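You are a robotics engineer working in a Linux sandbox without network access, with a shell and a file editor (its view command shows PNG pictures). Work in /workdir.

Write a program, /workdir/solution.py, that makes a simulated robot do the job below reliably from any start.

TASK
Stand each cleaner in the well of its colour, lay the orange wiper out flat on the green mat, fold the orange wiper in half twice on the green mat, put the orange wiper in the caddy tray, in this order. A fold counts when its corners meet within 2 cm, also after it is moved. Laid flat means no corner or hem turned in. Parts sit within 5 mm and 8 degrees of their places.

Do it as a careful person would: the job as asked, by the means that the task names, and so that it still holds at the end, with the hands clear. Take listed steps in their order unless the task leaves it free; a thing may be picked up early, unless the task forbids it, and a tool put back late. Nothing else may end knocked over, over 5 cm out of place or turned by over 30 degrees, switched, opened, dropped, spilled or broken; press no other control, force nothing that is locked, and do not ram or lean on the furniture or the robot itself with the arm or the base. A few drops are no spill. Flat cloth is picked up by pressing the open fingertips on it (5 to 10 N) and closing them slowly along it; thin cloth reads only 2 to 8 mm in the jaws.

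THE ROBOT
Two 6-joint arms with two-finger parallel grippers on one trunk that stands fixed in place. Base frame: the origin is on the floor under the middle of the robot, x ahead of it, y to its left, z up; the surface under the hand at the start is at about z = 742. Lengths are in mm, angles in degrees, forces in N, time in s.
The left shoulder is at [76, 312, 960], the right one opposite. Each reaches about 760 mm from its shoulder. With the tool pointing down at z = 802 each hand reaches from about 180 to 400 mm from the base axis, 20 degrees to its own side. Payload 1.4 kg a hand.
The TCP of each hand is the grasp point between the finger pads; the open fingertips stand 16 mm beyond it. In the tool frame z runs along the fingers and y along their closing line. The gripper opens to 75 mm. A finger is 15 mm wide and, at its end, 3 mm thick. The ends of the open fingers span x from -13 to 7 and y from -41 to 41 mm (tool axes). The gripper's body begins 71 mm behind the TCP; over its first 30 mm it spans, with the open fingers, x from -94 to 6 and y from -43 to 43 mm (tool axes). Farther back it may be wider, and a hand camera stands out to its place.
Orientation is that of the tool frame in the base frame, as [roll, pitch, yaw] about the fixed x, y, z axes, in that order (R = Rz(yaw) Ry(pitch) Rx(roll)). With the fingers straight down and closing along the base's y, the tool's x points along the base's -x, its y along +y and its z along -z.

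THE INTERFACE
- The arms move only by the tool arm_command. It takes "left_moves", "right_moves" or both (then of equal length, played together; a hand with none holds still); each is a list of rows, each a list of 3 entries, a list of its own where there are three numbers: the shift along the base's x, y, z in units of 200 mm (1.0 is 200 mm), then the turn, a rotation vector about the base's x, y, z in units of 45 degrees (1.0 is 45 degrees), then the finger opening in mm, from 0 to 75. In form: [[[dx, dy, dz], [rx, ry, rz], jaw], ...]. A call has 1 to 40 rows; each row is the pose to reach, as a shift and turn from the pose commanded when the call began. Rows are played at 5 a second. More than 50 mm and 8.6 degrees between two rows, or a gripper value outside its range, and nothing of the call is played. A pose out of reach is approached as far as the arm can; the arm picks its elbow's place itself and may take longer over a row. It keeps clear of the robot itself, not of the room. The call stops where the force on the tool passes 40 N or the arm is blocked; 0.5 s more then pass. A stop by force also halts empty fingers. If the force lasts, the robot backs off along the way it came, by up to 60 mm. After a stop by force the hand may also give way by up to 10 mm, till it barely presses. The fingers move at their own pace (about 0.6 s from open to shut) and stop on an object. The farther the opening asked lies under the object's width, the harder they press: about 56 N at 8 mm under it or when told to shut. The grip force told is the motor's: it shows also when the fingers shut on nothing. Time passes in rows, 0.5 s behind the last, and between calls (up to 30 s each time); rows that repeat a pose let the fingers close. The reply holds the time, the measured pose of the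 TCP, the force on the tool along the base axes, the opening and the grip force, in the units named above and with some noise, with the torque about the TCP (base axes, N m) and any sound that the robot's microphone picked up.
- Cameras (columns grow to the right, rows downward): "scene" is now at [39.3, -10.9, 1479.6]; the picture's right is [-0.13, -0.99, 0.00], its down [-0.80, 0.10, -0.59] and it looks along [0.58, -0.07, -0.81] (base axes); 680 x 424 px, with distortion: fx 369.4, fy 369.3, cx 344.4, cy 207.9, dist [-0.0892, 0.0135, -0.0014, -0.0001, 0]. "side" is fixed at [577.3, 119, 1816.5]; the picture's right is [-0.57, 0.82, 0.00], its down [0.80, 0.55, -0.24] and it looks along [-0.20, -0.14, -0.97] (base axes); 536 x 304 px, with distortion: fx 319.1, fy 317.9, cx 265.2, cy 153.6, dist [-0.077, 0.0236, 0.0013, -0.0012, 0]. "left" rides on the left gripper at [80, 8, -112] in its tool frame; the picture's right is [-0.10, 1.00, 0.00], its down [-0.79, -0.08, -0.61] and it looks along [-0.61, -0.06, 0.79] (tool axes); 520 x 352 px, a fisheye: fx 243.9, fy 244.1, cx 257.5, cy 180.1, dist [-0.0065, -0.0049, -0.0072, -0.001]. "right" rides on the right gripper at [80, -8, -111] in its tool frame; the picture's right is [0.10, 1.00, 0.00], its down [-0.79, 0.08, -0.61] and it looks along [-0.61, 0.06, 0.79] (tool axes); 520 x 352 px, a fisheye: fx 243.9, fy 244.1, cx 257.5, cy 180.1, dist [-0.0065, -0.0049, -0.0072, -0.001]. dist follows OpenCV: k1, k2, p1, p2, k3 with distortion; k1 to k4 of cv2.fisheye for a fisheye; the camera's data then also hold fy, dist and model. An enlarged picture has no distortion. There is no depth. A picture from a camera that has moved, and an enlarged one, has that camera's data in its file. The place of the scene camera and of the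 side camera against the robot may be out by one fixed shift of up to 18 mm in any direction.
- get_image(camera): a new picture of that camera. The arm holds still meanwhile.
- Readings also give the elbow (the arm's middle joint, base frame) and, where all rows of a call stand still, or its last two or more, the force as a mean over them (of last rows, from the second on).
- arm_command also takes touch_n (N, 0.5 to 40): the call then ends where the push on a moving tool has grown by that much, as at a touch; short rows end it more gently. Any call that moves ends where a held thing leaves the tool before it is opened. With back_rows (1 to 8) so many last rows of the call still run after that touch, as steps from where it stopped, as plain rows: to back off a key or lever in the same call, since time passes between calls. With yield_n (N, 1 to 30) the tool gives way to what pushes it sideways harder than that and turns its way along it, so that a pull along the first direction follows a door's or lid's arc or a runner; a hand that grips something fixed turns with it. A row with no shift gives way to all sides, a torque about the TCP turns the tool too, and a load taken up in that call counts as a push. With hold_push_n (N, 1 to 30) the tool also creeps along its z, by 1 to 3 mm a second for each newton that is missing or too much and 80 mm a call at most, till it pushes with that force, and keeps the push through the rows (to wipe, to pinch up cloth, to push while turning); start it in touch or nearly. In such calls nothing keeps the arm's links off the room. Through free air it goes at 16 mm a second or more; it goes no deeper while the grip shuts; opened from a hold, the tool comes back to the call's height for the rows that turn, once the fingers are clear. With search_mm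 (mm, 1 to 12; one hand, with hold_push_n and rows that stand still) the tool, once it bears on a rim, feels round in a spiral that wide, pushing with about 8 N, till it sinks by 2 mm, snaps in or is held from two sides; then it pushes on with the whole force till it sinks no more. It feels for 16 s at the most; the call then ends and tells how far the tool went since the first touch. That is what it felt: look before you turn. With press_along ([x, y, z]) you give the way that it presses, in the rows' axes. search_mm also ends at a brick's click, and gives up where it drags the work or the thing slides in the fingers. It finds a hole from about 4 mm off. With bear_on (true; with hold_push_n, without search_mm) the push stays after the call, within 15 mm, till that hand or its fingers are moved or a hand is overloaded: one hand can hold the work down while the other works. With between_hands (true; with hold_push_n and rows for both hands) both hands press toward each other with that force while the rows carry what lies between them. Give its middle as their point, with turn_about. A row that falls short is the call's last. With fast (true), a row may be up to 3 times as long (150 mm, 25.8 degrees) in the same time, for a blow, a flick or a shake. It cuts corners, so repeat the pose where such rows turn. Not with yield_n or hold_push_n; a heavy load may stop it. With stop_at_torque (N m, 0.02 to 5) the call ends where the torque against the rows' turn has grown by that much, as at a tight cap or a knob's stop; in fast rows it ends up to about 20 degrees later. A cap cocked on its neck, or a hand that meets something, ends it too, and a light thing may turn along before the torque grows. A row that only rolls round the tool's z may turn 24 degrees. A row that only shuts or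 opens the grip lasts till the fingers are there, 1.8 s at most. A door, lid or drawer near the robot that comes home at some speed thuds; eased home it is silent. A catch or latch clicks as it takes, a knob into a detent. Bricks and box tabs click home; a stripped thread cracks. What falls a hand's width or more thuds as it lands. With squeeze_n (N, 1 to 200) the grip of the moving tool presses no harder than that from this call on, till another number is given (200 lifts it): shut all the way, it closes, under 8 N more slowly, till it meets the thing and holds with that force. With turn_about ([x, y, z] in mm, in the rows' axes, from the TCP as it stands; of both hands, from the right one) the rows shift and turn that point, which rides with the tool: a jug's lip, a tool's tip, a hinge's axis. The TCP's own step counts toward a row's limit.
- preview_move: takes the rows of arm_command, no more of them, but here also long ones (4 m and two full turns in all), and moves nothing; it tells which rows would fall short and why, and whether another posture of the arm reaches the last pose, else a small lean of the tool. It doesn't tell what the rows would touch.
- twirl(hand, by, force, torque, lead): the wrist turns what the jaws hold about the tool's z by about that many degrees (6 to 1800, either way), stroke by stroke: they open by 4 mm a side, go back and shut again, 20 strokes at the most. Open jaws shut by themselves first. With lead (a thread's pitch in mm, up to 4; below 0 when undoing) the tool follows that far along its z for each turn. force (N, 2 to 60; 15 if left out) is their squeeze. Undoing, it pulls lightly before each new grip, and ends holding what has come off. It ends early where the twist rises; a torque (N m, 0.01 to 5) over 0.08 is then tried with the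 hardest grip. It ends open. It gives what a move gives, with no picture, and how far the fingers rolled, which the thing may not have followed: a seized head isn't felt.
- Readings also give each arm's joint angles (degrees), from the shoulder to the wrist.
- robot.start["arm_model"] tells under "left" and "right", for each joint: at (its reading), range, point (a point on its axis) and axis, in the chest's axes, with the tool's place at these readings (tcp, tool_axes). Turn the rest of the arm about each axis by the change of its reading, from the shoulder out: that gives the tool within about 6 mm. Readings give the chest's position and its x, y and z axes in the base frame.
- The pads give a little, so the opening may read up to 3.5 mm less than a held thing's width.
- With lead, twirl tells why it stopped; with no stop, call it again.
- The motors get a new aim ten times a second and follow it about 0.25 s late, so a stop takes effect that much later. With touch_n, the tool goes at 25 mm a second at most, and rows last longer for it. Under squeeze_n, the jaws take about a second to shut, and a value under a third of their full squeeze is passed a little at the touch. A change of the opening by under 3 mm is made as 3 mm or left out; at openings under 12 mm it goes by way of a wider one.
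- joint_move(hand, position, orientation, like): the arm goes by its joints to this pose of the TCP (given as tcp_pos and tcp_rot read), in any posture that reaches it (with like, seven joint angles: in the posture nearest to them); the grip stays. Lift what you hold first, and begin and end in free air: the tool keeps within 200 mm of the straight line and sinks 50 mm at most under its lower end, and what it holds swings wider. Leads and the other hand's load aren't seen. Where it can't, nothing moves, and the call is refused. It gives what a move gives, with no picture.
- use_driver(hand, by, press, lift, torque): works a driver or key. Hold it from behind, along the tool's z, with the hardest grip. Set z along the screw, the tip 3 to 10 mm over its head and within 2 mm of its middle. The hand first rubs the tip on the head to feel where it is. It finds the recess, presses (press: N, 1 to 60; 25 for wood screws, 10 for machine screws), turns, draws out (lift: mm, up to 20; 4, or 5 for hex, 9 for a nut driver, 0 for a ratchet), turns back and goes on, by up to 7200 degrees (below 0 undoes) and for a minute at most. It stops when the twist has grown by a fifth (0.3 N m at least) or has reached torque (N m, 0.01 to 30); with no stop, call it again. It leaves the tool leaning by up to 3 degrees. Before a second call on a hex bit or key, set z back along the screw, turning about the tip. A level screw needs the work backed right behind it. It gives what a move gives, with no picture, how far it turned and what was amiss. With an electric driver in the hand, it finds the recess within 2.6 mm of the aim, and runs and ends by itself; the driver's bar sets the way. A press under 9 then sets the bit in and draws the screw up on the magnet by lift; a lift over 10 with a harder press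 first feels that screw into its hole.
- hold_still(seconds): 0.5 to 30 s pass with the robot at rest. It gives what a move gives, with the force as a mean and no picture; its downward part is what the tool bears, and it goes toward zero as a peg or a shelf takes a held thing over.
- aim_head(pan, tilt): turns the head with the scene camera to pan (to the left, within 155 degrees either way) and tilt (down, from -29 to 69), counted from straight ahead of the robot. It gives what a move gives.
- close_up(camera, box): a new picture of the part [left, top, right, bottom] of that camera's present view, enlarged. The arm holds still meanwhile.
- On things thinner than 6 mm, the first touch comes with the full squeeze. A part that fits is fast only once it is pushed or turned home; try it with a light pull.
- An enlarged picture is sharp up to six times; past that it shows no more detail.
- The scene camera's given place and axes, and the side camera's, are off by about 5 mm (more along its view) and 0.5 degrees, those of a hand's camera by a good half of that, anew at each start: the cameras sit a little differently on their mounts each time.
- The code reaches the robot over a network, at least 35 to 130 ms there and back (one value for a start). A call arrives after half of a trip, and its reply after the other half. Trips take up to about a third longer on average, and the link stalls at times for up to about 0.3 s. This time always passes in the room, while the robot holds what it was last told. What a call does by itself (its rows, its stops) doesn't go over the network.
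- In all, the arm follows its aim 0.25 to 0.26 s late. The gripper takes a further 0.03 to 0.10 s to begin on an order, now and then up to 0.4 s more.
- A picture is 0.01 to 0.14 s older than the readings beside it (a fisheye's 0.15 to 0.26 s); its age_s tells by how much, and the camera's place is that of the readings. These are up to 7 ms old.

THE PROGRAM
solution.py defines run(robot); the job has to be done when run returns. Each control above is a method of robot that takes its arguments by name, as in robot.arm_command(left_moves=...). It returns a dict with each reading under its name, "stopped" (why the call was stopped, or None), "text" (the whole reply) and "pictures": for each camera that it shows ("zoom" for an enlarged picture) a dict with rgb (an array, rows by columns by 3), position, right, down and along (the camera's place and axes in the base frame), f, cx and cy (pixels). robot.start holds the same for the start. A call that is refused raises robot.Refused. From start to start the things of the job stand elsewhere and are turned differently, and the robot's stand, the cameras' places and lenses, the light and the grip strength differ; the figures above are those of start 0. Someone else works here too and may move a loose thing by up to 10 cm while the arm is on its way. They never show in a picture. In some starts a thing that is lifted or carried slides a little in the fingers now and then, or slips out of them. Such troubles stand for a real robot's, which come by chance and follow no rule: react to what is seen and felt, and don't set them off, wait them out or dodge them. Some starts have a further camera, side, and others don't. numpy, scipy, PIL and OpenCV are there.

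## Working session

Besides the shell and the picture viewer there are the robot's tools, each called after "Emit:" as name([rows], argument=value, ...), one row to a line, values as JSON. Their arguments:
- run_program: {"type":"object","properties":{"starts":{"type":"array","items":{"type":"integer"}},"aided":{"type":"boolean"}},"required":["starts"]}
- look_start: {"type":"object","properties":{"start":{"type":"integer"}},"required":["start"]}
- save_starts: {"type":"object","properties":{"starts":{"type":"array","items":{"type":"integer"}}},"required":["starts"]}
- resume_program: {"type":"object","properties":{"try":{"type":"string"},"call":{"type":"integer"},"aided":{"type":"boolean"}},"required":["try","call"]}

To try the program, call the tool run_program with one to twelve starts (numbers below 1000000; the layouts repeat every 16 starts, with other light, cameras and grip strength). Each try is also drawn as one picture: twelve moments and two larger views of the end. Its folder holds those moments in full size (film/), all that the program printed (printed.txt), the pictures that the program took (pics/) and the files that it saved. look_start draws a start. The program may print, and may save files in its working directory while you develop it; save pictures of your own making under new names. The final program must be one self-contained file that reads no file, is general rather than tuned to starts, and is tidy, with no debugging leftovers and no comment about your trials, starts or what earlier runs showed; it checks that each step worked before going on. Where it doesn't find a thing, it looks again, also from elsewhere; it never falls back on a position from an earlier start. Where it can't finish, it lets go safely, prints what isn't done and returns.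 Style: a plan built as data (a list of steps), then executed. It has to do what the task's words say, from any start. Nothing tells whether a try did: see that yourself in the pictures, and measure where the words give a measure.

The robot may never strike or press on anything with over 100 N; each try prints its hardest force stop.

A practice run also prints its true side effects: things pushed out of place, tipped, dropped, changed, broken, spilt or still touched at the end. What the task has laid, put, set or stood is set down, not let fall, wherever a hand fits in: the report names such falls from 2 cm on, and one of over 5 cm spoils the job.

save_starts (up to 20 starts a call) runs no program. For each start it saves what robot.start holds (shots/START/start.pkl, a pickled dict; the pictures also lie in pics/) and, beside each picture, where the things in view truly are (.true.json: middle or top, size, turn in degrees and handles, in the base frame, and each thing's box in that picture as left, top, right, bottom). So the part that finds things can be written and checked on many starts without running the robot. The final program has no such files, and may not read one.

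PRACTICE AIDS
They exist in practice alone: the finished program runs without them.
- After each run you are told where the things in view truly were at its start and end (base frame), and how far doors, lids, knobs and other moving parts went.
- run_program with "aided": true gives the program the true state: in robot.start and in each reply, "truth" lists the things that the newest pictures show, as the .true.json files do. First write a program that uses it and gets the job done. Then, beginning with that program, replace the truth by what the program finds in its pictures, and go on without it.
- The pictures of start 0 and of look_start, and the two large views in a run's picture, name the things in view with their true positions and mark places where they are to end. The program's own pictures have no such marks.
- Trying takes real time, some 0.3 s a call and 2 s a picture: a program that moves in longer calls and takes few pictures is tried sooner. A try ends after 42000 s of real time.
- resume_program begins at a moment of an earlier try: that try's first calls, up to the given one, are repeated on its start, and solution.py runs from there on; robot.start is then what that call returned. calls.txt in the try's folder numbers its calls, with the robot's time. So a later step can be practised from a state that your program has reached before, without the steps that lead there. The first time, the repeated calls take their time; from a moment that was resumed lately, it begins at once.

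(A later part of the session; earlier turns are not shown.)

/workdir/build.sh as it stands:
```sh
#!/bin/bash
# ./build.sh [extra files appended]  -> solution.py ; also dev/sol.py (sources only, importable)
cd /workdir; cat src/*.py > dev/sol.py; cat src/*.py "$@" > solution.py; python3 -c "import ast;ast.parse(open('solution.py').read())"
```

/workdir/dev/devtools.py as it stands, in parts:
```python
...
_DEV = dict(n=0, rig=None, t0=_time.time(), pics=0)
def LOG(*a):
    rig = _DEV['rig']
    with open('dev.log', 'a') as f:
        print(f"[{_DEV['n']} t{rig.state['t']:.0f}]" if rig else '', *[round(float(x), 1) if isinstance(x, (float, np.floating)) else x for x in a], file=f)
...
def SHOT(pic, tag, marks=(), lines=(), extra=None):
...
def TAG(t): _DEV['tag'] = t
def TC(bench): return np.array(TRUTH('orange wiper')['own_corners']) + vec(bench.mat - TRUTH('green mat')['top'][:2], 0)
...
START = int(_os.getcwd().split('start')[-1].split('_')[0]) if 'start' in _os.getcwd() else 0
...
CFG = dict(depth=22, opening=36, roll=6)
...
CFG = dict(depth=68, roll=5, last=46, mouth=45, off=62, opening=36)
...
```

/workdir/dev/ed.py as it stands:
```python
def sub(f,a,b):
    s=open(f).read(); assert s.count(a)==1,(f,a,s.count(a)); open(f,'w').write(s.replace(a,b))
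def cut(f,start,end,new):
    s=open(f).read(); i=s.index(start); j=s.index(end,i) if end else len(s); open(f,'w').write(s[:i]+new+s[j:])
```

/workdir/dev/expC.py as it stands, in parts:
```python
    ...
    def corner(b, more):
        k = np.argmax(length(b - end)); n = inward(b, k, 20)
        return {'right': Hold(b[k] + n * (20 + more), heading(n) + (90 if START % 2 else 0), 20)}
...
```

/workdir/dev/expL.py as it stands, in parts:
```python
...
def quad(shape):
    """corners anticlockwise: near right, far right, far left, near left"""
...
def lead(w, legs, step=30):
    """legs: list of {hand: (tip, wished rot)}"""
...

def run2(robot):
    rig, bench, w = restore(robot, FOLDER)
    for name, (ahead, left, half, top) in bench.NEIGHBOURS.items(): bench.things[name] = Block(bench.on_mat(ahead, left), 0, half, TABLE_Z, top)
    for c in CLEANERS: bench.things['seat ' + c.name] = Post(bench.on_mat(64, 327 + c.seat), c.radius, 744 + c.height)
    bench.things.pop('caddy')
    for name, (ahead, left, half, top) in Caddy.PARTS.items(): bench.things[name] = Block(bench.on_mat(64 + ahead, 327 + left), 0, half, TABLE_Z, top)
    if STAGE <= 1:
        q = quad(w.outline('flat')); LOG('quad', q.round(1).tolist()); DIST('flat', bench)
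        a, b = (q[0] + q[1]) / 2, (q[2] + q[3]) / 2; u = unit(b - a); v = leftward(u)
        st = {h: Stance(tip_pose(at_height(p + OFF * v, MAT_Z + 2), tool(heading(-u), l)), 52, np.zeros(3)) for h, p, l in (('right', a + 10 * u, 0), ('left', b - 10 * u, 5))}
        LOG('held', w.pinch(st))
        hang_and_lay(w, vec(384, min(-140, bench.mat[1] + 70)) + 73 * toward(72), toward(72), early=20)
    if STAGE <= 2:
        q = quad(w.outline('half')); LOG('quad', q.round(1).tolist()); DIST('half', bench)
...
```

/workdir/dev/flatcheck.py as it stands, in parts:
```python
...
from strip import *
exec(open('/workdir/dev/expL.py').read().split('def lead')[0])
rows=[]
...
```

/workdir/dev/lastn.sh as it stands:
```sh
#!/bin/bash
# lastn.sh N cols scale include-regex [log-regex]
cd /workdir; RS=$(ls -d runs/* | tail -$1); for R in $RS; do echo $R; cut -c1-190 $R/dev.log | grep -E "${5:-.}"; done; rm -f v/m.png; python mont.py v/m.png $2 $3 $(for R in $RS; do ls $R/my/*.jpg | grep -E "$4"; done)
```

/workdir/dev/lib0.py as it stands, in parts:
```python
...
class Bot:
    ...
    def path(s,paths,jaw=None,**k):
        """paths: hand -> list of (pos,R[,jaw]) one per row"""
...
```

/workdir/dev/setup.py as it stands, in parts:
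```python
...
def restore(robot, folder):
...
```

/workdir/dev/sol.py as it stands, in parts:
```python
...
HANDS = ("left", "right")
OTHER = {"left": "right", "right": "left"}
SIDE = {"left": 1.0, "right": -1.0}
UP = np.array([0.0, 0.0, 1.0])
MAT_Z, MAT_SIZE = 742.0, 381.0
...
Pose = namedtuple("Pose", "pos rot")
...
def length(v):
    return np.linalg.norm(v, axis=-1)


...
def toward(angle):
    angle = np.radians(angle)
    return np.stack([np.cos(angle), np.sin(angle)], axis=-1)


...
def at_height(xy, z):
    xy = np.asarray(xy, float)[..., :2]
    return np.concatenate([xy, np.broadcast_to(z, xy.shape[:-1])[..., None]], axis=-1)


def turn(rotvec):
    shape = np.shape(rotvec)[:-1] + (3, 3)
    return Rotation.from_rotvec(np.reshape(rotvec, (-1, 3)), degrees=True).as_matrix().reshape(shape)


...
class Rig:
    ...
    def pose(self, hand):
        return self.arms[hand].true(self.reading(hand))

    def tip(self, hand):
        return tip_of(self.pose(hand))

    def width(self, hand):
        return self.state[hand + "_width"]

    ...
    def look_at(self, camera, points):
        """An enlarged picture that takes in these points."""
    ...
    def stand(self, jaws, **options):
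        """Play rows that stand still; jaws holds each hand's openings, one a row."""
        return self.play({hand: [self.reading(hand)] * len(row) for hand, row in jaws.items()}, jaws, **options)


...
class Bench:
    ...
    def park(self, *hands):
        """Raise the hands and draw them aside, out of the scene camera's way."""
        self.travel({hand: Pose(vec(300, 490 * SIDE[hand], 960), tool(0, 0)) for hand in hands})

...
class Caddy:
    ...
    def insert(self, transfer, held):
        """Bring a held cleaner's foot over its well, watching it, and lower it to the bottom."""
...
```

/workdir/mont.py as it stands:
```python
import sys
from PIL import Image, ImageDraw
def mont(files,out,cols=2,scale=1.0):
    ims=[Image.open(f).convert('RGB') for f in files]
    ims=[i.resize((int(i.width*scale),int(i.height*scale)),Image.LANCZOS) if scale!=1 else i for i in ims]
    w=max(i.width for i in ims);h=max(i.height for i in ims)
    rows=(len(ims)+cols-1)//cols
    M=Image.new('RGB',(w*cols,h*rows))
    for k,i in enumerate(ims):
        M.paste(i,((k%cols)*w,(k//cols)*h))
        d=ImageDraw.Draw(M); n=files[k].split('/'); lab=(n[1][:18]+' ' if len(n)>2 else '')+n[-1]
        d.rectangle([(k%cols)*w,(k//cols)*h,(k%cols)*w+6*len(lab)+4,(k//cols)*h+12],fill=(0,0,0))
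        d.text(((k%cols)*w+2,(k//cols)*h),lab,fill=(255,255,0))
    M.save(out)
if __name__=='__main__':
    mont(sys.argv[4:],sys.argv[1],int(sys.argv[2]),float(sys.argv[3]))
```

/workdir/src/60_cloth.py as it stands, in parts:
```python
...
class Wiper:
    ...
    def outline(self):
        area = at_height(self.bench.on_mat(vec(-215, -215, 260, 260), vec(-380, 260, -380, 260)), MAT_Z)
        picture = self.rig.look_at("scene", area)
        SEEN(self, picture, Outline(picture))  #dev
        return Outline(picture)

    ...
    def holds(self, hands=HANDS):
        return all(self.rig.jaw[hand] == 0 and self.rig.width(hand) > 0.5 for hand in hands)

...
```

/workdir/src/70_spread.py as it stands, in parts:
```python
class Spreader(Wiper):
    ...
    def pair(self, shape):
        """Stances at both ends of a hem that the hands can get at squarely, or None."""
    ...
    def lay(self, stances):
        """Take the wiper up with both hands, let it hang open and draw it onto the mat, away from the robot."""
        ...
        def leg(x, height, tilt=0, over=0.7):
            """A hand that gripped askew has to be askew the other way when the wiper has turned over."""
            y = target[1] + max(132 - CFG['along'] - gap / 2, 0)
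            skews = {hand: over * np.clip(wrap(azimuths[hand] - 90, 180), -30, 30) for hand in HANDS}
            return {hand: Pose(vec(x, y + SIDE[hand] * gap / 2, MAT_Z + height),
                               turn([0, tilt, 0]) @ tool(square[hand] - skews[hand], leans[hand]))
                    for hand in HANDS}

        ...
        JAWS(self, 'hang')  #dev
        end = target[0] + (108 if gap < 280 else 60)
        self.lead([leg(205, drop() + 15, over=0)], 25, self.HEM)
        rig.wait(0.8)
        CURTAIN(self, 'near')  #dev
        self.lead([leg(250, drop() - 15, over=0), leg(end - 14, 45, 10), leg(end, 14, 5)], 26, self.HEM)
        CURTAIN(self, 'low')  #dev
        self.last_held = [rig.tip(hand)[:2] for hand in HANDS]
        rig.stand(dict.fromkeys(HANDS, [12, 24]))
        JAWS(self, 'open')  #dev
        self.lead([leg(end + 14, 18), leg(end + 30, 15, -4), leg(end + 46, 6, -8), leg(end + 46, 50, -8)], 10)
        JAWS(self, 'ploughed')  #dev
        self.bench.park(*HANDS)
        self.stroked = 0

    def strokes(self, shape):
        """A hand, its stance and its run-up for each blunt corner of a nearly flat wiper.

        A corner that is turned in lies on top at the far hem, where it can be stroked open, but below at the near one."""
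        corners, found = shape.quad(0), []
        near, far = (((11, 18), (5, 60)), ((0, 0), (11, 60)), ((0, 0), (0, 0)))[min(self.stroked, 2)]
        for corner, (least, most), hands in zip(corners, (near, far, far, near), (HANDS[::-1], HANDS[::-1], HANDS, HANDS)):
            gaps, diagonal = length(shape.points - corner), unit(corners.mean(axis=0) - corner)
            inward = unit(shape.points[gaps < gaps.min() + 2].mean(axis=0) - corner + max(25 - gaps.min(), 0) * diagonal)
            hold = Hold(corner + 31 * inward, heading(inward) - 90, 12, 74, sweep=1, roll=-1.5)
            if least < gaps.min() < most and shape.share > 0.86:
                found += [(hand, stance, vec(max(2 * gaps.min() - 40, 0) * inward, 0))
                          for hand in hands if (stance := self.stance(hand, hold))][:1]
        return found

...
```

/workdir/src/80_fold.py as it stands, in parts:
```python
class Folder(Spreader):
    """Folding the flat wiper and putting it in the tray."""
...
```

```bash
cd /workdir/dev; cat > lays2.py <<'EOF'
"""lays2.py RUNS: pinch geometry relative to the true corner against the outcome"""
import sys,glob,re,numpy as np
rows=[]
for run in sys.argv[1:]:
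  for f in sorted(glob.glob(f'/workdir/runs/{run}_*/dev.log')):
    low=None; before=0; c0=None; H={}
    for l in open(f):
        m=re.search(r'(down|shut) (?:\[(.*?)\] )?(left|right) tip \[(.*?)\] az (\S+) lean (\S+)',l)
        if m: H[m[1],m[3]]=(np.array(m[4].split(),float),float(m[5]),float(m[6]))
        m=re.search(r'\] low C (.*) d ',l)
        if m: low=np.array(eval(m[1])); tips=None
        m=re.search(r'dirs (\[array.*\)\]) (\[.*?\]) (\[\[.*\]\])',l)
        if m and low is not None: tips=np.array(eval(m[3]))
        m=re.search(r'== (\w+) ([\d.]+) C (.*) d .* open ([\d.]+)',l)
        if m:
            c=np.array(eval(m[3]))
            if low is not None and tips is not None and before>.75 and float(m[4])>.83:
                for h,hand in enumerate(('left','right')):
                    k=np.argmin(np.linalg.norm(low-tips[h],axis=1)); o=np.argmin(np.linalg.norm(low-tips[1-h],axis=1))
                    u=(c0[o]-c0[k])[:2]; L=np.linalg.norm(u); u=u/L; n=np.array([-u[1],u[0]]); n*=np.sign(n@(c0.mean(0)-c0[k])[:2])
                    t,az,lean=H['shut',hand]; d=(t-c0[k])[:2]; cl=np.array([np.cos(np.radians(az+90)),np.sin(np.radians(az+90))]); cl*=np.sign(cl@n)
                    rows.append((k%2,round(d@u),f"{f.split('start')[1].split('/')[0]} {hand[0]} k{k} L{L:.0f} h0={c0[k][2]-743:2} along{d@u:3.0f} deep{d@n:3.0f} skew{np.degrees(np.arcsin(cl@u)):4.0f} lean{lean:4.0f} lowz{low[k][2]-743:3} h={c[k][2]-743:2}"))
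            low=None; before=float(m[4]); c0=c
A=[r[2] for r in sorted(rows) if r[0]==0]; B=[r[2] for r in sorted(rows) if r[0]==1]
for i in range(max(len(A),len(B))): print((A[i] if i<len(A) else '').ljust(72),'|',B[i] if i<len(B) else '')
EOF
python lays2.py 084 094
```

```text
153 r k0 L277 h0= 8 along 16 deep 38 skew   6 lean  -0 lowz 28 h= 0      | 157 r k3 L271 h0= 0 along-12 deep 24 skew   3 lean  -0 lowz 19 h=10
133 l k0 L263 h0= 0 along 19 deep  2 skew -77 lean -16 lowz 13 h= 0      | 135 r k3 L249 h0= 0 along  5 deep 10 skew  -6 lean   4 lowz  8 h=23
150 l k2 L291 h0= 0 along 19 deep 27 skew   5 lean  -1 lowz 24 h= 0      | 156 l k1 L278 h0= 0 along 14 deep 13 skew   9 lean  -1 lowz  5 h=15
150 r k0 L271 h0=10 along 19 deep 32 skew   7 lean   4 lowz 34 h=24      | 153 l k3 L285 h0= 8 along 15 deep 31 skew  -2 lean  -0 lowz 14 h=13
153 l k2 L275 h0= 0 along 21 deep 29 skew   5 lean  -1 lowz 15 h=13      | 153 r k1 L275 h0=13 along 15 deep 15 skew   9 lean  -6 lowz 28 h= 0
134 l k0 L262 h0=11 along 22 deep 19 skew   1 lean  10 lowz 43 h= 6      | 153 l k3 L277 h0=10 along 17 deep 27 skew  -3 lean   4 lowz 19 h= 5
156 r k2 L278 h0= 1 along 25 deep 27 skew   9 lean  15 lowz 11 h=11      | 150 l k3 L271 h0= 1 along 18 deep 34 skew  -1 lean   5 lowz 14 h=24
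145 l k0 L293 h0=11 along 27 deep 28 skew  -5 lean  -2 lowz 30 h= 0      | 135 r k3 L291 h0= 0 along 21 deep 12 skew   4 lean  10 lowz  5 h= 9
153 r k0 L285 h0= 4 along 27 deep 27 skew  11 lean -21 lowz 29 h= 0      | 146 r k3 L288 h0= 0 along 23 deep 21 skew   6 lean   5 lowz 16 h=16
140 r k0 L290 h0=13 along 29 deep 29 skew  -0 lean  20 lowz 34 h= 0      | 150 r k1 L291 h0= 0 along 23 deep 29 skew   9 lean  10 lowz 19 h=11
137 l k0 L293 h0= 2 along 30 deep 28 skew   3 lean  -1 lowz  9 h= 9      | 134 l k3 L256 h0= 0 along 24 deep 25 skew  -6 lean  10 lowz 25 h= 0
140 l k2 L279 h0= 0 along 30 deep 29 skew   1 lean   5 lowz 41 h= 0      | 145 r k3 L293 h0= 5 along 28 deep 32 skew  -0 lean  10 lowz 31 h=15
146 l k0 L294 h0=-2 along 30 deep 31 skew  -2 lean  -1 lowz  5 h=16      | 133 l k1 L286 h0= 3 along 30 deep 30 skew  -1 lean  -1 lowz 44 h= 1
146 l k0 L296 h0=-2 along 31 deep 32 skew   1 lean  -1 lowz  2 h=15      | 133 l k1 L287 h0= 1 along 30 deep 20 skew  -2 lean  -1 lowz 18 h= 4
134 r k2 L279 h0=10 along 32 deep 29 skew   2 lean  15 lowz 16 h=11      | 133 l k1 L292 h0= 0 along 30 deep 27 skew  -2 lean  -1 lowz 42 h= 1
135 r k0 L275 h0= 0 along 32 deep 26 skew  11 lean  15 lowz 16 h= 4      | 145 l k1 L259 h0= 7 along 30 deep  3 skew  -6 lean  10 lowz  2 h=19
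146 r k2 L288 h0= 0 along 32 deep 30 skew   2 lean  10 lowz 16 h= 9      | 136 r k3 L296 h0= 0 along 31 deep 28 skew  -4 lean  -0 lowz 26 h=10
135 l k2 L249 h0= 3 along 33 deep 28 skew   3 lean  14 lowz 24 h= 4      | 140 r k1 L279 h0=12 along 31 deep 28 skew   2 lean  15 lowz 37 h= 0
136 l k0 L287 h0= 0 along 33 deep 27 skew  -1 lean  20 lowz  9 h=10      | 146 l k1 L288 h0= 0 along 31 deep 34 skew  -2 lean   5 lowz 16 h=22
136 l k0 L296 h0= 0 along 33 deep 29 skew   0 lean  15 lowz 10 h= 7      | 146 l k1 L288 h0= 0 along 31 deep 37 skew   0 lean  -1 lowz 12 h=21
145 r k2 L259 h0= 0 along 33 deep 24 skew   3 lean  10 lowz 19 h= 7      | 147 r k3 L293 h0= 0 along 31 deep 30 skew   0 lean  -0 lowz 17 h=15
145 r k2 L292 h0= 0 along 33 deep 31 skew   4 lean  -0 lowz 15 h= 7      | 134 l k3 L279 h0= 0 along 32 deep 33 skew   5 lean   4 lowz 26 h= 2
146 l k0 L288 h0=-1 along 33 deep 29 skew   6 lean  -1 lowz  3 h=15      | 137 l k3 L290 h0= 0 along 32 deep 29 skew   4 lean   5 lowz 38 h= 8
133 r k2 L287 h0= 0 along 34 deep 21 skew   0 lean  16 lowz 18 h=12      | 146 r k3 L294 h0= 0 along 32 deep 33 skew   0 lean  10 lowz 18 h=16
133 r k2 L292 h0= 0 along 34 deep 28 skew   3 lean  15 lowz 26 h=12      | 158 l k1 L244 h0= 0 along 32 deep 34 skew   7 lean  20 lowz  2 h= 2
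135 r k0 L294 h0= 0 along 34 deep 18 skew   9 lean   5 lowz 13 h= 1      | 133 r k3 L255 h0= 0 along 33 deep 25 skew   3 lean  15 lowz 32 h=14
137 r k2 L290 h0= 0 along 34 deep 30 skew   3 lean  10 lowz 13 h=15      | 133 r k3 L263 h0= 0 along 33 deep 27 skew  -1 lean   5 lowz 16 h=16
146 r k2 L288 h0= 0 along 34 deep 28 skew   1 lean  -1 lowz 16 h= 9      | 135 l k1 L273 h0= 0 along 33 deep 31 skew   5 lean  10 lowz  3 h=10
147 l k0 L293 h0= 1 along 34 deep 25 skew   1 lean  15 lowz 16 h=11      | 140 l k3 L290 h0=10 along 33 deep 26 skew  -3 lean  -0 lowz 40 h= 0
133 l k0 L255 h0= 9 along 35 deep 40 skew  10 lean  15 lowz 18 h=12      | 146 r k3 L296 h0= 0 along 33 deep 29 skew  -0 lean  10 lowz 19 h=19
133 r k2 L286 h0= 0 along 36 deep 33 skew   4 lean  20 lowz 25 h=13      | 135 l k1 L275 h0= 0 along 34 deep 24 skew   8 lean  10 lowz 16 h=17
135 l k2 L291 h0= 0 along 36 deep 25 skew   6 lean  -0 lowz 27 h= 3      | 136 r k3 L287 h0= 0 along 34 deep 29 skew  -1 lean  -1 lowz 15 h=12
135 r k0 L273 h0= 4 along 36 deep 30 skew  10 lean  15 lowz 29 h=11      | 145 l k1 L292 h0= 0 along 34 deep 28 skew   4 lean  10 lowz 17 h=15
148 r k0 L282 h0=14 along 38 deep 31 skew  -2 lean  10 lowz 23 h= 7      | 134 r k1 L262 h0= 9 along 35 deep 19 skew  12 lean  16 lowz 40 h= 0
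134 r k2 L256 h0= 2 along 43 deep 37 skew  18 lean -22 lowz 35 h= 0      | 135 l k1 L294 h0= 0 along 35 deep 26 skew   7 lean   4 lowz 10 h=16
157 r k2 L280 h0= 5 along 44 deep 35 skew  -5 lean  15 lowz 30 h= 0      | 137 r k1 L293 h0= 1 along 35 deep 33 skew   4 lean  15 lowz 12 h=17
151 l k2 L294 h0= 3 along 45 deep 31 skew   1 lean  15 lowz 19 h= 9      | 151 l k1 L281 h0= 1 along 44 deep 23 skew  -4 lean  14 lowz  5 h= 8
158 l k0 L245 h0= 0 along 45 deep 22 skew  -2 lean  25 lowz 12 h= 9      | 151 r k3 L294 h0= 0 along 44 deep 25 skew  -5 lean  10 lowz 32 h= 9
151 r k0 L281 h0= 8 along 47 deep 26 skew   1 lean  15 lowz 32 h=12      | 157 l k1 L280 h0= 0 along 45 deep 34 skew  -6 lean  15 lowz 25 h=17
157 l k0 L271 h0= 0 along 49 deep 25 skew   6 lean  10 lowz 10 h=16      | 158 l k1 L275 h0= 0 along 51 deep 41 skew -11 lean  25 lowz  4 h= 5
152 l k0 L258 h0= 1 along 53 deep 33 skew -11 lean  30 lowz 29 h= 0      | 148 l k3 L282 h0= 9 along 53 deep 33 skew  -1 lean  11 lowz 34 h= 2
158 r k2 L275 h0= 0 along 57 deep 34 skew  -2 lean  20 lowz 23 h= 5      | 152 r k1 L258 h0= 4 along 53 deep 40 skew  -8 lean  30 lowz 17 h= 8
155 r k2 L263 h0= 0 along 59 deep 42 skew   9 lean -22 lowz 23 h=20      | 158 r k3 L245 h0= 0 along 60 deep 38 skew   3 lean  26 lowz 52 h= 9
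158 r k2 L244 h0= 0 along 61 deep 29 skew   5 lean  31 lowz 26 h= 4      | 155 l k1 L263 h0= 0 along 62 deep 27 skew   1 lean  25 lowz 12 h= 4
```

```bash
cd /workdir
for s in 159 153 156 148; do echo $s; grep "== lay\|FLAT" runs/094_start$s/dev.log | cut -c1-130; done; python - <<'EOF'
import sys; sys.path.insert(0,'dev')
from ed import *
cut('src/70_spread.py',"        rig.stand(dict.fromkeys(HANDS, [12, 24]))\n","        self.bench.park(*HANDS)\n        self.stroked = 0","""        SIDEON(self, 'low')  #dev
        rig.stand(dict.fromkeys(HANDS, [12, 24]))
        SIDEON(self, 'open')  #dev
        self.lead([leg(end + CFG['ahead'], CFG['low'])], 10)
        SIDEON(self, 'pushed')  #dev
        rig.stand(dict.fromkeys(HANDS, [16, 8, 0, 0]))
        SIDEON(self, 'shut')  #dev
        self.lead([leg(end + x, height) for x, height in CFG['back']], 20, self.HEM)
        SIDEON(self, 'back')  #dev
        self.lead([leg(end + x, height) for x, height in CFG['forth']], 20, self.HEM)
        SIDEON(self, 'forth')  #dev
        rig.stand(dict.fromkeys(HANDS, [12, 24]))
        self.lead([leg(end + 46, 8, -8), leg(end + 46, 50, -8)], 10)
        SIDEON(self, 'gone')  #dev
""")
open('dev/devtools.py','a').write("""CFG.update(along=22, wide=50, ahead=18, low=8, back=[(0, 28), (-30, 48), (-60, 44), (-88, 12)], forth=[(-70, 32), (-45, 46), (-15, 40), (8, 18)])
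def SIDEON(w, tag):
    if not _DEV.get('sideon'): return
    for h in HANDS:
        t = w.rig.tip(h); SHOT(w.rig.look_at(OTHER[h], [[t[0] + dx, t[1], z] for dx in (-60, 60) for z in (735, 790)]), h[0] + tag)
    LOG(tag, [(w.rig.tip(h).round().tolist(), w.rig.width(h), (min(TC(w.bench), key=lambda c: length(c - w.rig.tip(h))) - at_height(w.rig.tip(h), 743)).round().tolist()) for h in HANDS])
""")
open('dev/expL.py','w').write("""
def run2(robot):
    rig, bench, _ = restore(robot, f'/workdir/runs/094_start{START}'); w = Folder(bench); _DEV['sideon'] = True
    shape = w.outline(); w.last_held = list(shape.quad(0)[1:3])
    w.lay(w.pair(shape)); TAG('after'); w.outline()
""")
EOF
./build.sh dev/devtools.py dev/setup.py dev/expL.py
```

```text
159
[75 t152] == lay 0.953 C [[248, 37, 746], [247, -240, 743], [533, -249, 763], [537, 32, 756]] d [277, 286, 281, 289, 404, 397] top
[91 t193] == lay 0.981 C [[521, 31, 747], [516, -252, 760], [235, -271, 743], [229, 21, 743]] d [283, 282, 292, 292, 415, 396] top
[92 t193] FLAT
[141 t295] == lay 0.896 C [[260, 37, 745], [258, -257, 743], [535, -263, 757], [486, 18, 754]] d [294, 277, 285, 226, 407, 357] to
[159 t327] FLAT
153
[64 t119] == lay 0.620 C [[522, -39, 743], [500, -252, 743], [262, -208, 743], [332, -55, 743]] d [214, 242, 168, 190, 310, 258] t
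[83 t164] == lay 0.824 C [[314, -308, 751], [511, -277, 758], [555, -33, 776], [290, -32, 753]] d [199, 248, 265, 277, 366, 329] t
[102 t210] == lay 0.952 C [[544, -295, 743], [276, -306, 756], [232, -35, 743], [527, -18, 748]] d [268, 274, 295, 277, 406, 382] 
[139 t289] == lay 0.997 C [[228, -300, 748], [520, -300, 743], [521, -12, 756], [233, -15, 751]] d [292, 288, 288, 285, 410, 404] 
[167 t348] == lay 0.989 C [[524, -311, 743], [235, -310, 754], [227, -18, 743], [513, -25, 756]] d [289, 292, 286, 286, 417, 398] 
[176 t365] FLAT
156
[68 t135] == lay 0.531 C [[503, 89, 747], [304, -49, 743], [480, -143, 748], [414, -121, 743]] d [242, 199, 69, 228, 233, 131] top
[85 t175] == lay 0.643 C [[288, 26, 750], [509, 62, 752], [494, -108, 744], [312, -179, 743]] d [223, 170, 195, 206, 245, 311] top
[107 t226] == lay 0.777 C [[537, 28, 748], [326, 73, 743], [245, -193, 744], [524, -174, 765]] d [215, 278, 280, 203, 366, 317] to
[129 t272] == lay 0.971 C [[284, 107, 752], [560, 61, 758], [526, -221, 754], [240, -168, 743]] d [279, 284, 291, 278, 407, 393] t
[152 t307] FLAT
[223 t433] == lay 0.465 C [[481, 49, 762], [325, -64, 743], [544, -219, 755], [520, -213, 751]] d [193, 268, 25, 265, 275, 245] to
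[241 t473] == lay 0.549 C [[557, 62, 743], [321, -55, 743], [532, -217, 746], [552, -220, 747]] d [263, 266, 20, 282, 280, 283] to
[260 t514] == lay 0.448 C [[506, 74, 743], [328, -76, 743], [560, -207, 741], [516, -209, 743]] d [232, 266, 44, 283, 286, 230] to
[281 t556] == lay 0.414 C [[515, 73, 743], [348, -75, 743], [572, -217, 741], [522, -201, 749]] d [223, 265, 53, 274, 295, 214] to
[303 t607] == lay 0.764 C [[254, 2, 745], [526, 71, 756], [482, -193, 743], [399, -243, 752]] d [280, 267, 97, 284, 300, 338] top 
148
[66 t126] == lay 0.470 C [[513, -276, 743], [524, -17, 755], [519, -35, 744], [309, -143, 744]] d [259, 21, 236, 243, 241, 249] to
[85 t170] == lay 0.451 C [[537, -274, 743], [533, -34, 757], [530, -45, 743], [310, -171, 748]] d [240, 18, 253, 249, 229, 261] to
[102 t221] == lay 0.838 C [[518, -290, 744], [251, -242, 748], [303, 35, 741], [474, -34, 747]] d [271, 281, 184, 259, 389, 304] t
[121 t269] == lay 0.962 C [[233, -304, 757], [524, -293, 745], [518, -11, 755], [231, -22, 752]] d [291, 282, 287, 282, 408, 399] 
[155 t337] == lay 0.982 C [[527, -293, 750], [231, -287, 743], [238, 3, 743], [532, -12, 745]] d [296, 290, 294, 281, 413, 407] to
[156 t337] FLAT
```

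Emit:
resume_program(try="094_start159", call=75, aided=true)

```text
start 159: the program ran to its end; ended at 219 s after 41 calls; force stops 0; side effects: none; picture: runs/095_start159/film.png
truly, at the start (base frame, mm): contact cleaner can middle [671.0, -37.0, 802.0], turned -24.0 degrees; alcohol bottle middle [626.0, 198.0, 790.0], turned -37.0 degrees; swab tube middle [544.0, 136.0, 785.0], turned -111.0 degrees; grease pen middle [565.0, 223.0, 795.0], turned -104.0 degrees; orange wiper middle [406.0, -109.0, 761.0], its own corners [[489.0, -46.0, 745.0], [456.0, -137.0, 743.0], [335.0, -127.0, 743.0], [428.0, -26.0, 774.0]], 23% lying open; green mat top [410.0, -145.0, 742.0], turned 90.0 degrees; caddy tray top [344.0, 180.0, 744.0], turned 90.0 degrees; cleaning caddy middle [375.0, 180.0, 759.0], turned -90.0 degrees; black lead middle [344.0, 381.0, 743.0]; black plug middle [472.0, 357.0, 746.0], turned -90.0 degrees; black plug middle [472.0, 405.0, 746.0], turned -90.0 degrees; blue lead middle [344.0, 483.0, 743.0]; blue plug middle [472.0, 459.0, 746.0], turned -90.0 degrees
truly, at the end (base frame, mm): contact cleaner can middle [671.0, -37.0, 802.0], turned -24.0 degrees; alcohol bottle middle [626.0, 198.0, 790.0], turned -37.0 degrees; swab tube middle [544.0, 136.0, 785.0], turned -111.0 degrees; grease pen middle [565.0, 223.0, 795.0], turned -104.0 degrees; orange wiper middle [386.0, -119.0, 744.0], its own corners [[523.0, 29.0, 744.0], [532.0, -252.0, 754.0], [241.0, -269.0, 743.0], [241.0, 23.0, 743.0]], 98% lying open; green mat top [410.0, -145.0, 742.0], turned 90.0 degrees; caddy tray top [344.0, 180.0, 744.0], turned 90.0 degrees; blue lead middle [344.0, 483.0, 743.0]; brown lead middle [344.0, 585.0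, 743.0]; black lead middle [344.0, 381.0, 743.0]; blue plug middle [472.0, 507.0, 746.0], turned -90.0 degrees; blue plug middle [472.0, 459.0, 746.0], turned -90.0 degrees; brown plug middle [472.0, 561.0, 746.0], turned -90.0 degrees; blue work t-shirt middle [424.0, -666.0, 786.0], its own corners (two of the hem, then the upper outer ends) [[522.0, -709.0, 742.0], [490.0, -690.0, 741.0], [520.0, -626.0, 770.0], [520.0, -641.0, 744.0]], the middle of its top edge [365.0, -645.0, 819.0], 12% lying open; black plug middle [472.0, 405.0, 746.0], turned -90.0 degrees; brown plug middle [472.0, 609.0, 746.0], turned -90.0 degrees
```

```bash
cd /workdir; dev/lastn.sh 1 4 0.6 '_[lr](low|open|pushed|shut|back|forth|gone)|after' '\(\[|after|NIP|TROUB|CRASH|Error'
```

```text
runs/095_start159
[8 t169] NIP [2.4, 2.4]
[16 t187] low [([500.0, 13.0, 759.0], 2.4, [-3.0, 22.0, 21.0]), ([500.0, -236.0, 758.0], 2.4, [-2.0, -13.0, 16.0])]
[19 t193] open [([500.0, 18.0, 757.0], 24.5, [-0.0, 11.0, 27.0]), ([500.0, -239.0, 758.0], 24.5, [-6.0, -3.0, 19.0])]
[22 t194] pushed [([518.0, 13.0, 752.0], 24.5, [5.0, 17.0, 0.0]), ([517.0, -237.0, 748.0], 24.5, [-6.0, -8.0, 16.0])]
[25 t196] shut [([519.0, 13.0, 749.0], 1.4, [1.0, 12.0, 0.0]), ([518.0, -237.0, 748.0], 1.8, [-2.0, -6.0, 16.0])]
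[28 t199] back [([412.0, 13.0, 756.0], 1.4, [3.0, 13.0, 2.0]), ([412.0, -236.0, 753.0], 1.8, [-2.0, -7.0, 22.0])]
[31 t202] forth [([506.0, 13.0, 761.0], 1.4, [-4.0, 14.0, 11.0]), ([508.0, -234.0, 762.0], 1.8, [-1.0, -6.0, 31.0])]
[35 t211] gone [([546.0, 13.0, 792.0], 24.5, [-30.0, 16.0, 1.0]), ([546.0, -236.0, 793.0], 23.8, [-20.0, -15.0, 11.0])]
[38 t219] == after 0.969 C [[517, 30, 744], [526, -251, 754], [235, -268, 743], [235, 24, 743]] d [281, 291, 292, 282, 410, 400] top 754.0 open 0.98
```

View /workdir/v/m.png

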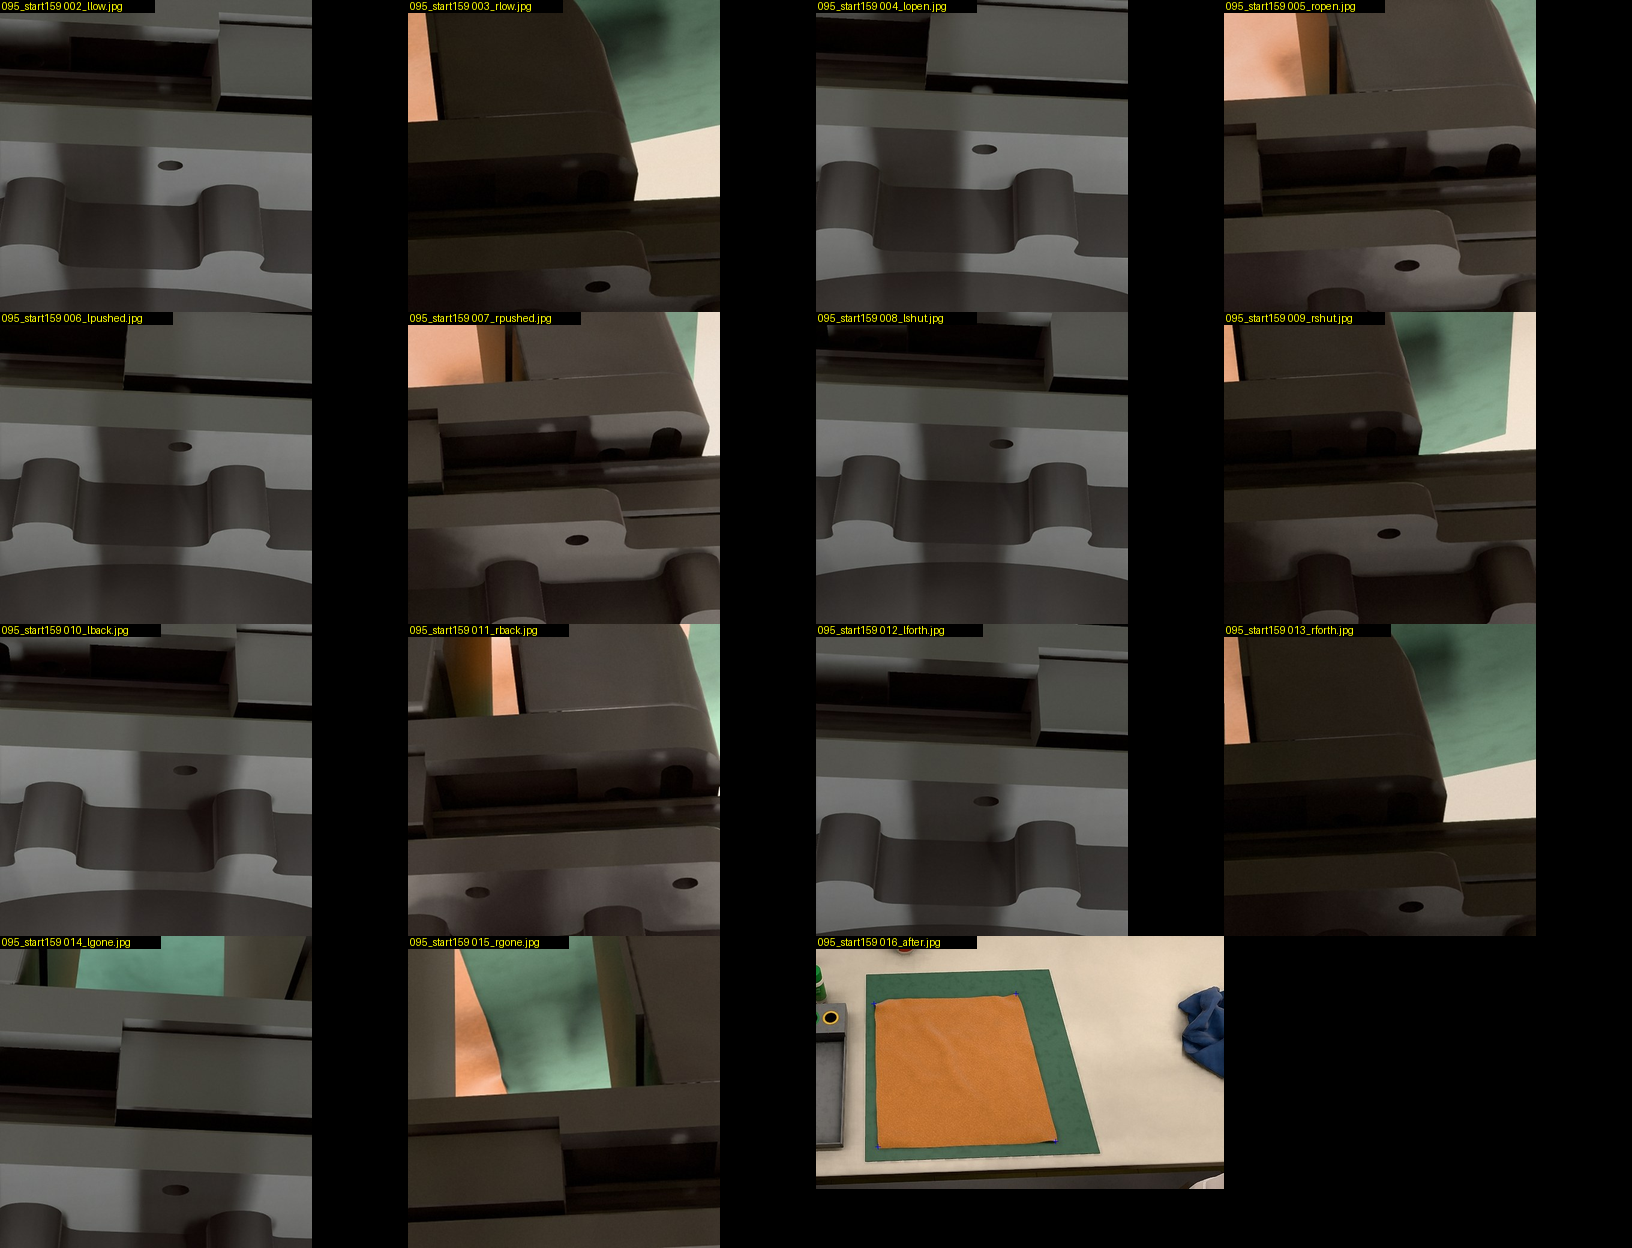

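```bash
cd /workdir; cat >> dev/devtools.py <<'EOF'
def SIDEON(w, tag):
    if not _DEV.get('sideon'): return
    for h in HANDS:
        t = w.rig.tip(h); SHOT(w.rig.look_at(h, [[t[0] + dx - 25 * (tag == 'gone') + 20 * (tag == 'back'), t[1] + 12 * SIDE[h], z] for dx in (-48, 48) for z in (742, 765)]), h[0] + tag)
    LOG(tag, [(w.rig.tip(h).round().tolist(), w.rig.width(h), (min(TC(w.bench), key=lambda c: length(c - w.rig.tip(h))) - at_height(w.rig.tip(h), 743)).round().tolist()) for h in HANDS])
EOF
./build.sh dev/devtools.py dev/setup.py dev/expL.py
```

```text
(no output)
```

Emit:
resume_program(try="094_start159", call=75, aided=true)

```text
start 159: the program ran to its end; ended at 210 s after 41 calls; force stops 0; side effects: none; picture: runs/096_start159/film.png
truly, at the start (base frame, mm): contact cleaner can middle [671.0, -37.0, 802.0], turned -24.0 degrees; alcohol bottle middle [626.0, 198.0, 790.0], turned -37.0 degrees; swab tube middle [544.0, 136.0, 785.0], turned -111.0 degrees; grease pen middle [565.0, 223.0, 795.0], turned -104.0 degrees; orange wiper middle [406.0, -109.0, 761.0], its own corners [[489.0, -46.0, 745.0], [456.0, -137.0, 743.0], [335.0, -127.0, 743.0], [428.0, -26.0, 774.0]], 23% lying open; green mat top [410.0, -145.0, 742.0], turned 90.0 degrees; caddy tray top [344.0, 180.0, 744.0], turned 90.0 degrees; cleaning caddy middle [375.0, 180.0, 759.0], turned -90.0 degrees; black lead middle [344.0, 381.0, 743.0]; black plug middle [472.0, 357.0, 746.0], turned -90.0 degrees; black plug middle [472.0, 405.0, 746.0], turned -90.0 degrees; blue lead middle [344.0, 483.0, 743.0]; blue plug middle [472.0, 459.0, 746.0], turned -90.0 degrees
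truly, at the end (base frame, mm): contact cleaner can middle [671.0, -37.0, 802.0], turned -24.0 degrees; alcohol bottle middle [626.0, 198.0, 790.0], turned -37.0 degrees; swab tube middle [544.0, 136.0, 785.0], turned -111.0 degrees; grease pen middle [565.0, 223.0, 795.0], turned -104.0 degrees; orange wiper middle [381.0, -120.0, 744.0], its own corners [[453.0, 22.0, 750.0], [522.0, -246.0, 744.0], [240.0, -264.0, 743.0], [245.0, 29.0, 743.0]], 86% lying open; green mat top [410.0, -145.0, 742.0], turned 90.0 degrees; caddy tray top [344.0, 180.0, 744.0], turned 90.0 degrees; blue lead middle [344.0, 483.0, 743.0]; brown lead middle [344.0, 585.0, 743.0]; black lead middle [344.0, 381.0, 743.0]; blue plug middle [472.0, 507.0, 746.0], turned -90.0 degrees; blue plug middle [472.0, 459.0, 746.0], turned -90.0 degrees; brown plug middle [472.0, 561.0, 746.0], turned -90.0 degrees; blue work t-shirt middle [424.0, -666.0, 786.0], its own corners (two of the hem, then the upper outer ends) [[522.0, -709.0, 742.0], [490.0, -690.0, 741.0], [520.0, -626.0, 770.0], [520.0, -641.0, 744.0]], the middle of its top edge [365.0, -645.0, 819.0], 12% lying open; black plug middle [472.0, 405.0, 746.0], turned -90.0 degrees; brown plug middle [472.0, 609.0, 746.0], turned -90.0 degrees
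```

```bash
cd /workdir; dev/lastn.sh 1 4 0.6 '_[lr](low|open|pushed|shut|back|forth|gone)' 'gone|after|NIP|TROUB|CRASH|Error'
```

```text
runs/096_start159
[8 t170] NIP [8.8, 2.1]
[35 t202] gone [([546.0, 14.0, 793.0], 24.1, [-99.0, 8.0, 7.0]), ([545.0, -235.0, 790.0], 23.8, [-29.0, -10.0, 1.0])]
[38 t210] == after 0.848 C [[447, 23, 750], [516, -245, 744], [234, -263, 743], [239, 30, 743]] d [276, 282, 293, 208, 356, 390] top 762.0 open 0.86
```

View /workdir/v/m.png

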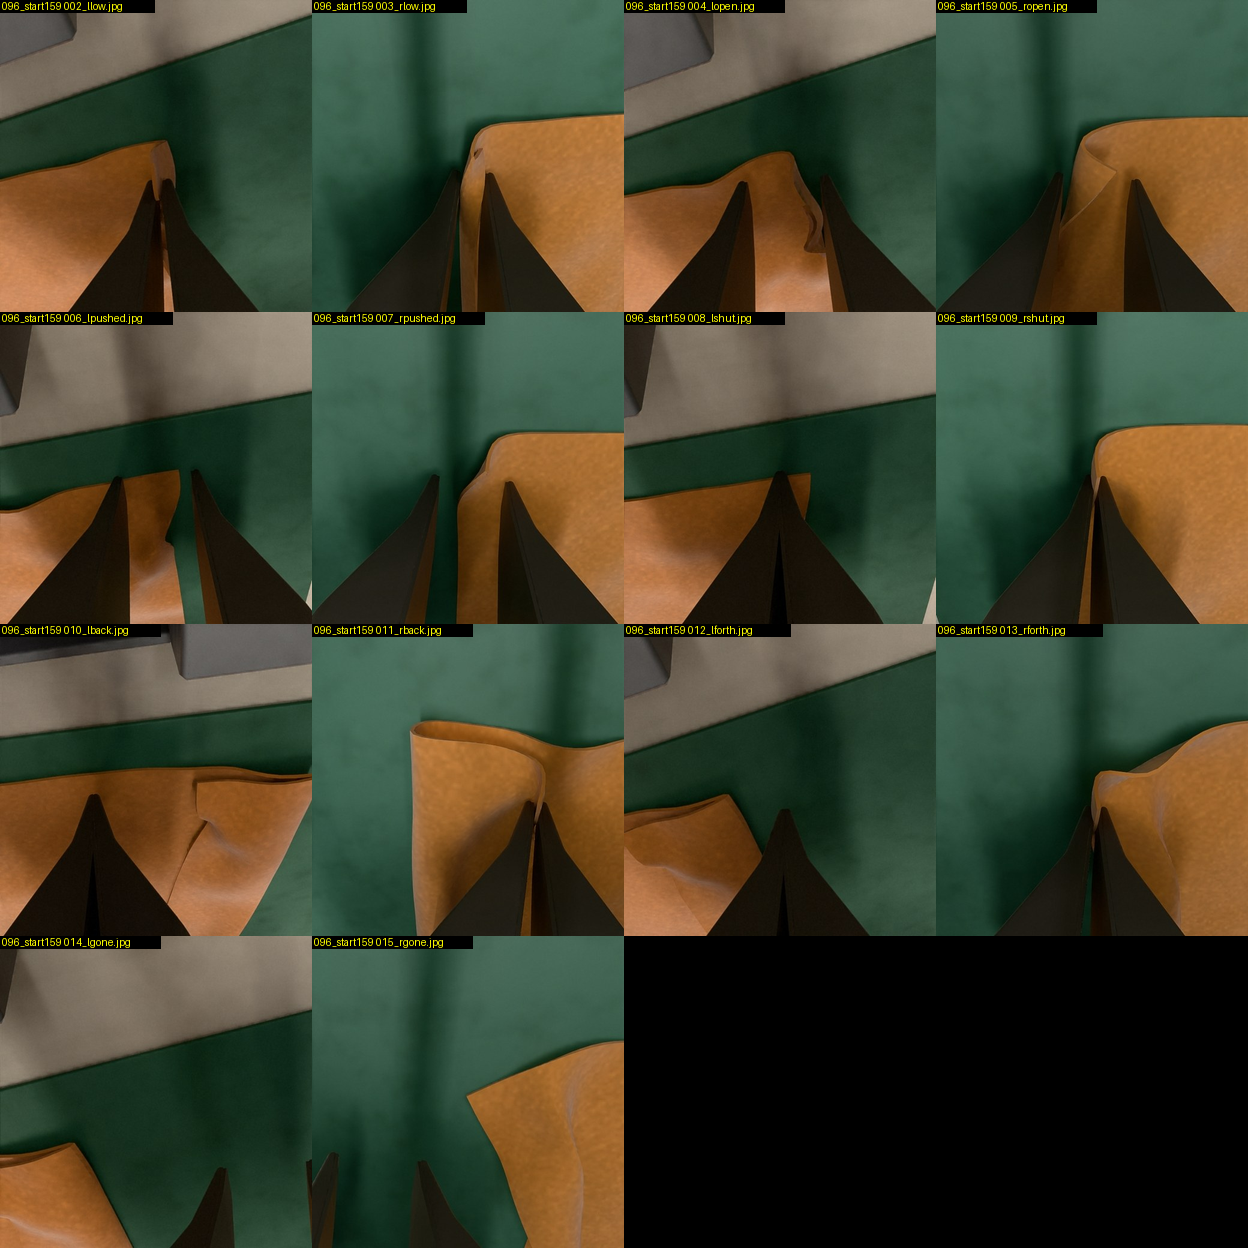

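```bash
cd /workdir; python - <<'EOF'
import sys; sys.path.insert(0,'dev')
from ed import *
cut('src/70_spread.py',"        SIDEON(self, 'low')  #dev\n","    def strokes(","""        rig.stand(dict.fromkeys(HANDS, [12, 24]))
        self.lead([leg(end + CFG['ahead'], CFG['low'])], 10)
        SIDEON(self, 'pushed')  #dev
        rig.stand({"right": [16, 8, 0, 0]})
        self.lead([{"left": leg(end + 46, height, -8)["left"]} for height in (6, 50)], 10)
        self.stroked = 0
        self.uncurl()
        self.bench.park(*HANDS)

    def uncurl(self):
        \"\"\"The pinch has creased the hem, so that it would curl up. Bend it the other way, and smooth it outward.\"\"\"
        rig = self.rig
        spot, rot = rig.tip("right")[:2], rig.pose("right").rot

        def leg(back, height, tilt=0):
            slant = CFG['slant'] * (back > 0)
            return {"right": Pose(at_height(spot - back * toward(-slant), MAT_Z + height),
                                  turn(-slant * back / 50 * UP) @ turn([0, tilt, 0]) @ rot)}

        SIDEON(self, 'shut'); LOG('REGRIP', rig.width('right'))  #dev
        if self.holds(["right"]):
            self.lead([leg(*part) for part in CFG['back']], 20, self.HEM)
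            SIDEON(self, 'back')  #dev
            self.lead([leg(*part) for part in CFG['forth']], 20, self.HEM)
            SIDEON(self, 'forth')  #dev
        rig.stand({"right": [12, 24]})
        self.lead([leg(-28, 8, -8), leg(-28, 50, -8)], 10)
        SIDEON(self, 'gone')  #dev

""")
sub('dev/devtools.py',"""    for h in HANDS:
        t = w.rig.tip(h); SHOT(w.rig.look_at(h,""","""    for h in HANDS[1:]:
        t = w.rig.tip(h); SHOT(w.rig.look_at(h,""")
open('dev/devtools.py','a').write("""CFG.update(slant=18, back=[(16, 28), (46, 48, 10), (76, 42, 22), (100, 8, 32)], forth=[(84, 32, 20), (60, 44, 10), (30, 38, 8), (6, 18, 8)])
""")
open('dev/expL.py','w').write("""
def run2(robot):
    rig, bench, _ = restore(robot, f'/workdir/runs/094_start{START}'); w = Folder(bench); _DEV['sideon'] = True; w.shares = [.9]
    for _ in range(3):
        TAG('lay'); shape = w.outline(); w.last_held = list(shape.quad(0)[1:3])
        w.lay(w.pair(shape))
    TAG('after'); w.outline()
""")
EOF
./build.sh dev/devtools.py dev/setup.py dev/expL.py
```

```text
(no output)
```

Emit:
resume_program(try="094_start159", call=75, aided=true)

```text
start 159: the program ran to its end; ended at 330 s after 92 calls; force stops 0; side effects: none; picture: runs/097_start159/film.png
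truly, at the start (base frame, mm): contact cleaner can middle [671.0, -37.0, 802.0], turned -24.0 degrees; alcohol bottle middle [626.0, 198.0, 790.0], turned -37.0 degrees; swab tube middle [544.0, 136.0, 785.0], turned -111.0 degrees; grease pen middle [565.0, 223.0, 795.0], turned -104.0 degrees; orange wiper middle [406.0, -109.0, 761.0], its own corners [[489.0, -46.0, 745.0], [456.0, -137.0, 743.0], [335.0, -127.0, 743.0], [428.0, -26.0, 774.0]], 23% lying open; green mat top [410.0, -145.0, 742.0], turned 90.0 degrees; caddy tray top [344.0, 180.0, 744.0], turned 90.0 degrees; cleaning caddy middle [375.0, 180.0, 759.0], turned -90.0 degrees; black lead middle [344.0, 381.0, 743.0]; black plug middle [472.0, 357.0, 746.0], turned -90.0 degrees; black plug middle [472.0, 405.0, 746.0], turned -90.0 degrees; blue lead middle [344.0, 483.0, 743.0]; blue plug middle [472.0, 459.0, 746.0], turned -90.0 degrees
truly, at the end (base frame, mm): contact cleaner can middle [671.0, -37.0, 802.0], turned -24.0 degrees; alcohol bottle middle [626.0, 198.0, 790.0], turned -37.0 degrees; swab tube middle [544.0, 136.0, 785.0], turned -111.0 degrees; grease pen middle [565.0, 223.0, 795.0], turned -104.0 degrees; orange wiper middle [387.0, -114.0, 744.0], its own corners [[533.0, 34.0, 743.0], [529.0, -255.0, 745.0], [242.0, -266.0, 746.0], [238.0, 29.0, 743.0]], 99% lying open; green mat top [410.0, -145.0, 742.0], turned 90.0 degrees; caddy tray top [344.0, 180.0, 744.0], turned 90.0 degrees; blue lead middle [344.0, 483.0, 743.0]; brown lead middle [344.0, 585.0, 743.0]; black lead middle [344.0, 381.0, 743.0]; blue plug middle [472.0, 507.0, 746.0], turned -90.0 degrees; blue plug middle [472.0, 459.0, 746.0], turned -90.0 degrees; blue work t-shirt middle [424.0, -666.0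, 786.0], its own corners (two of the hem, then the upper outer ends) [[522.0, -709.0, 742.0], [490.0, -690.0, 741.0], [520.0, -626.0, 770.0], [520.0, -641.0, 744.0]], the middle of its top edge [365.0, -645.0, 819.0], 12% lying open; brown plug middle [472.0, 561.0, 746.0], turned -90.0 degrees; black plug middle [472.0, 405.0, 746.0], turned -90.0 degrees; brown plug middle [472.0, 609.0, 746.0], turned -90.0 degrees
```

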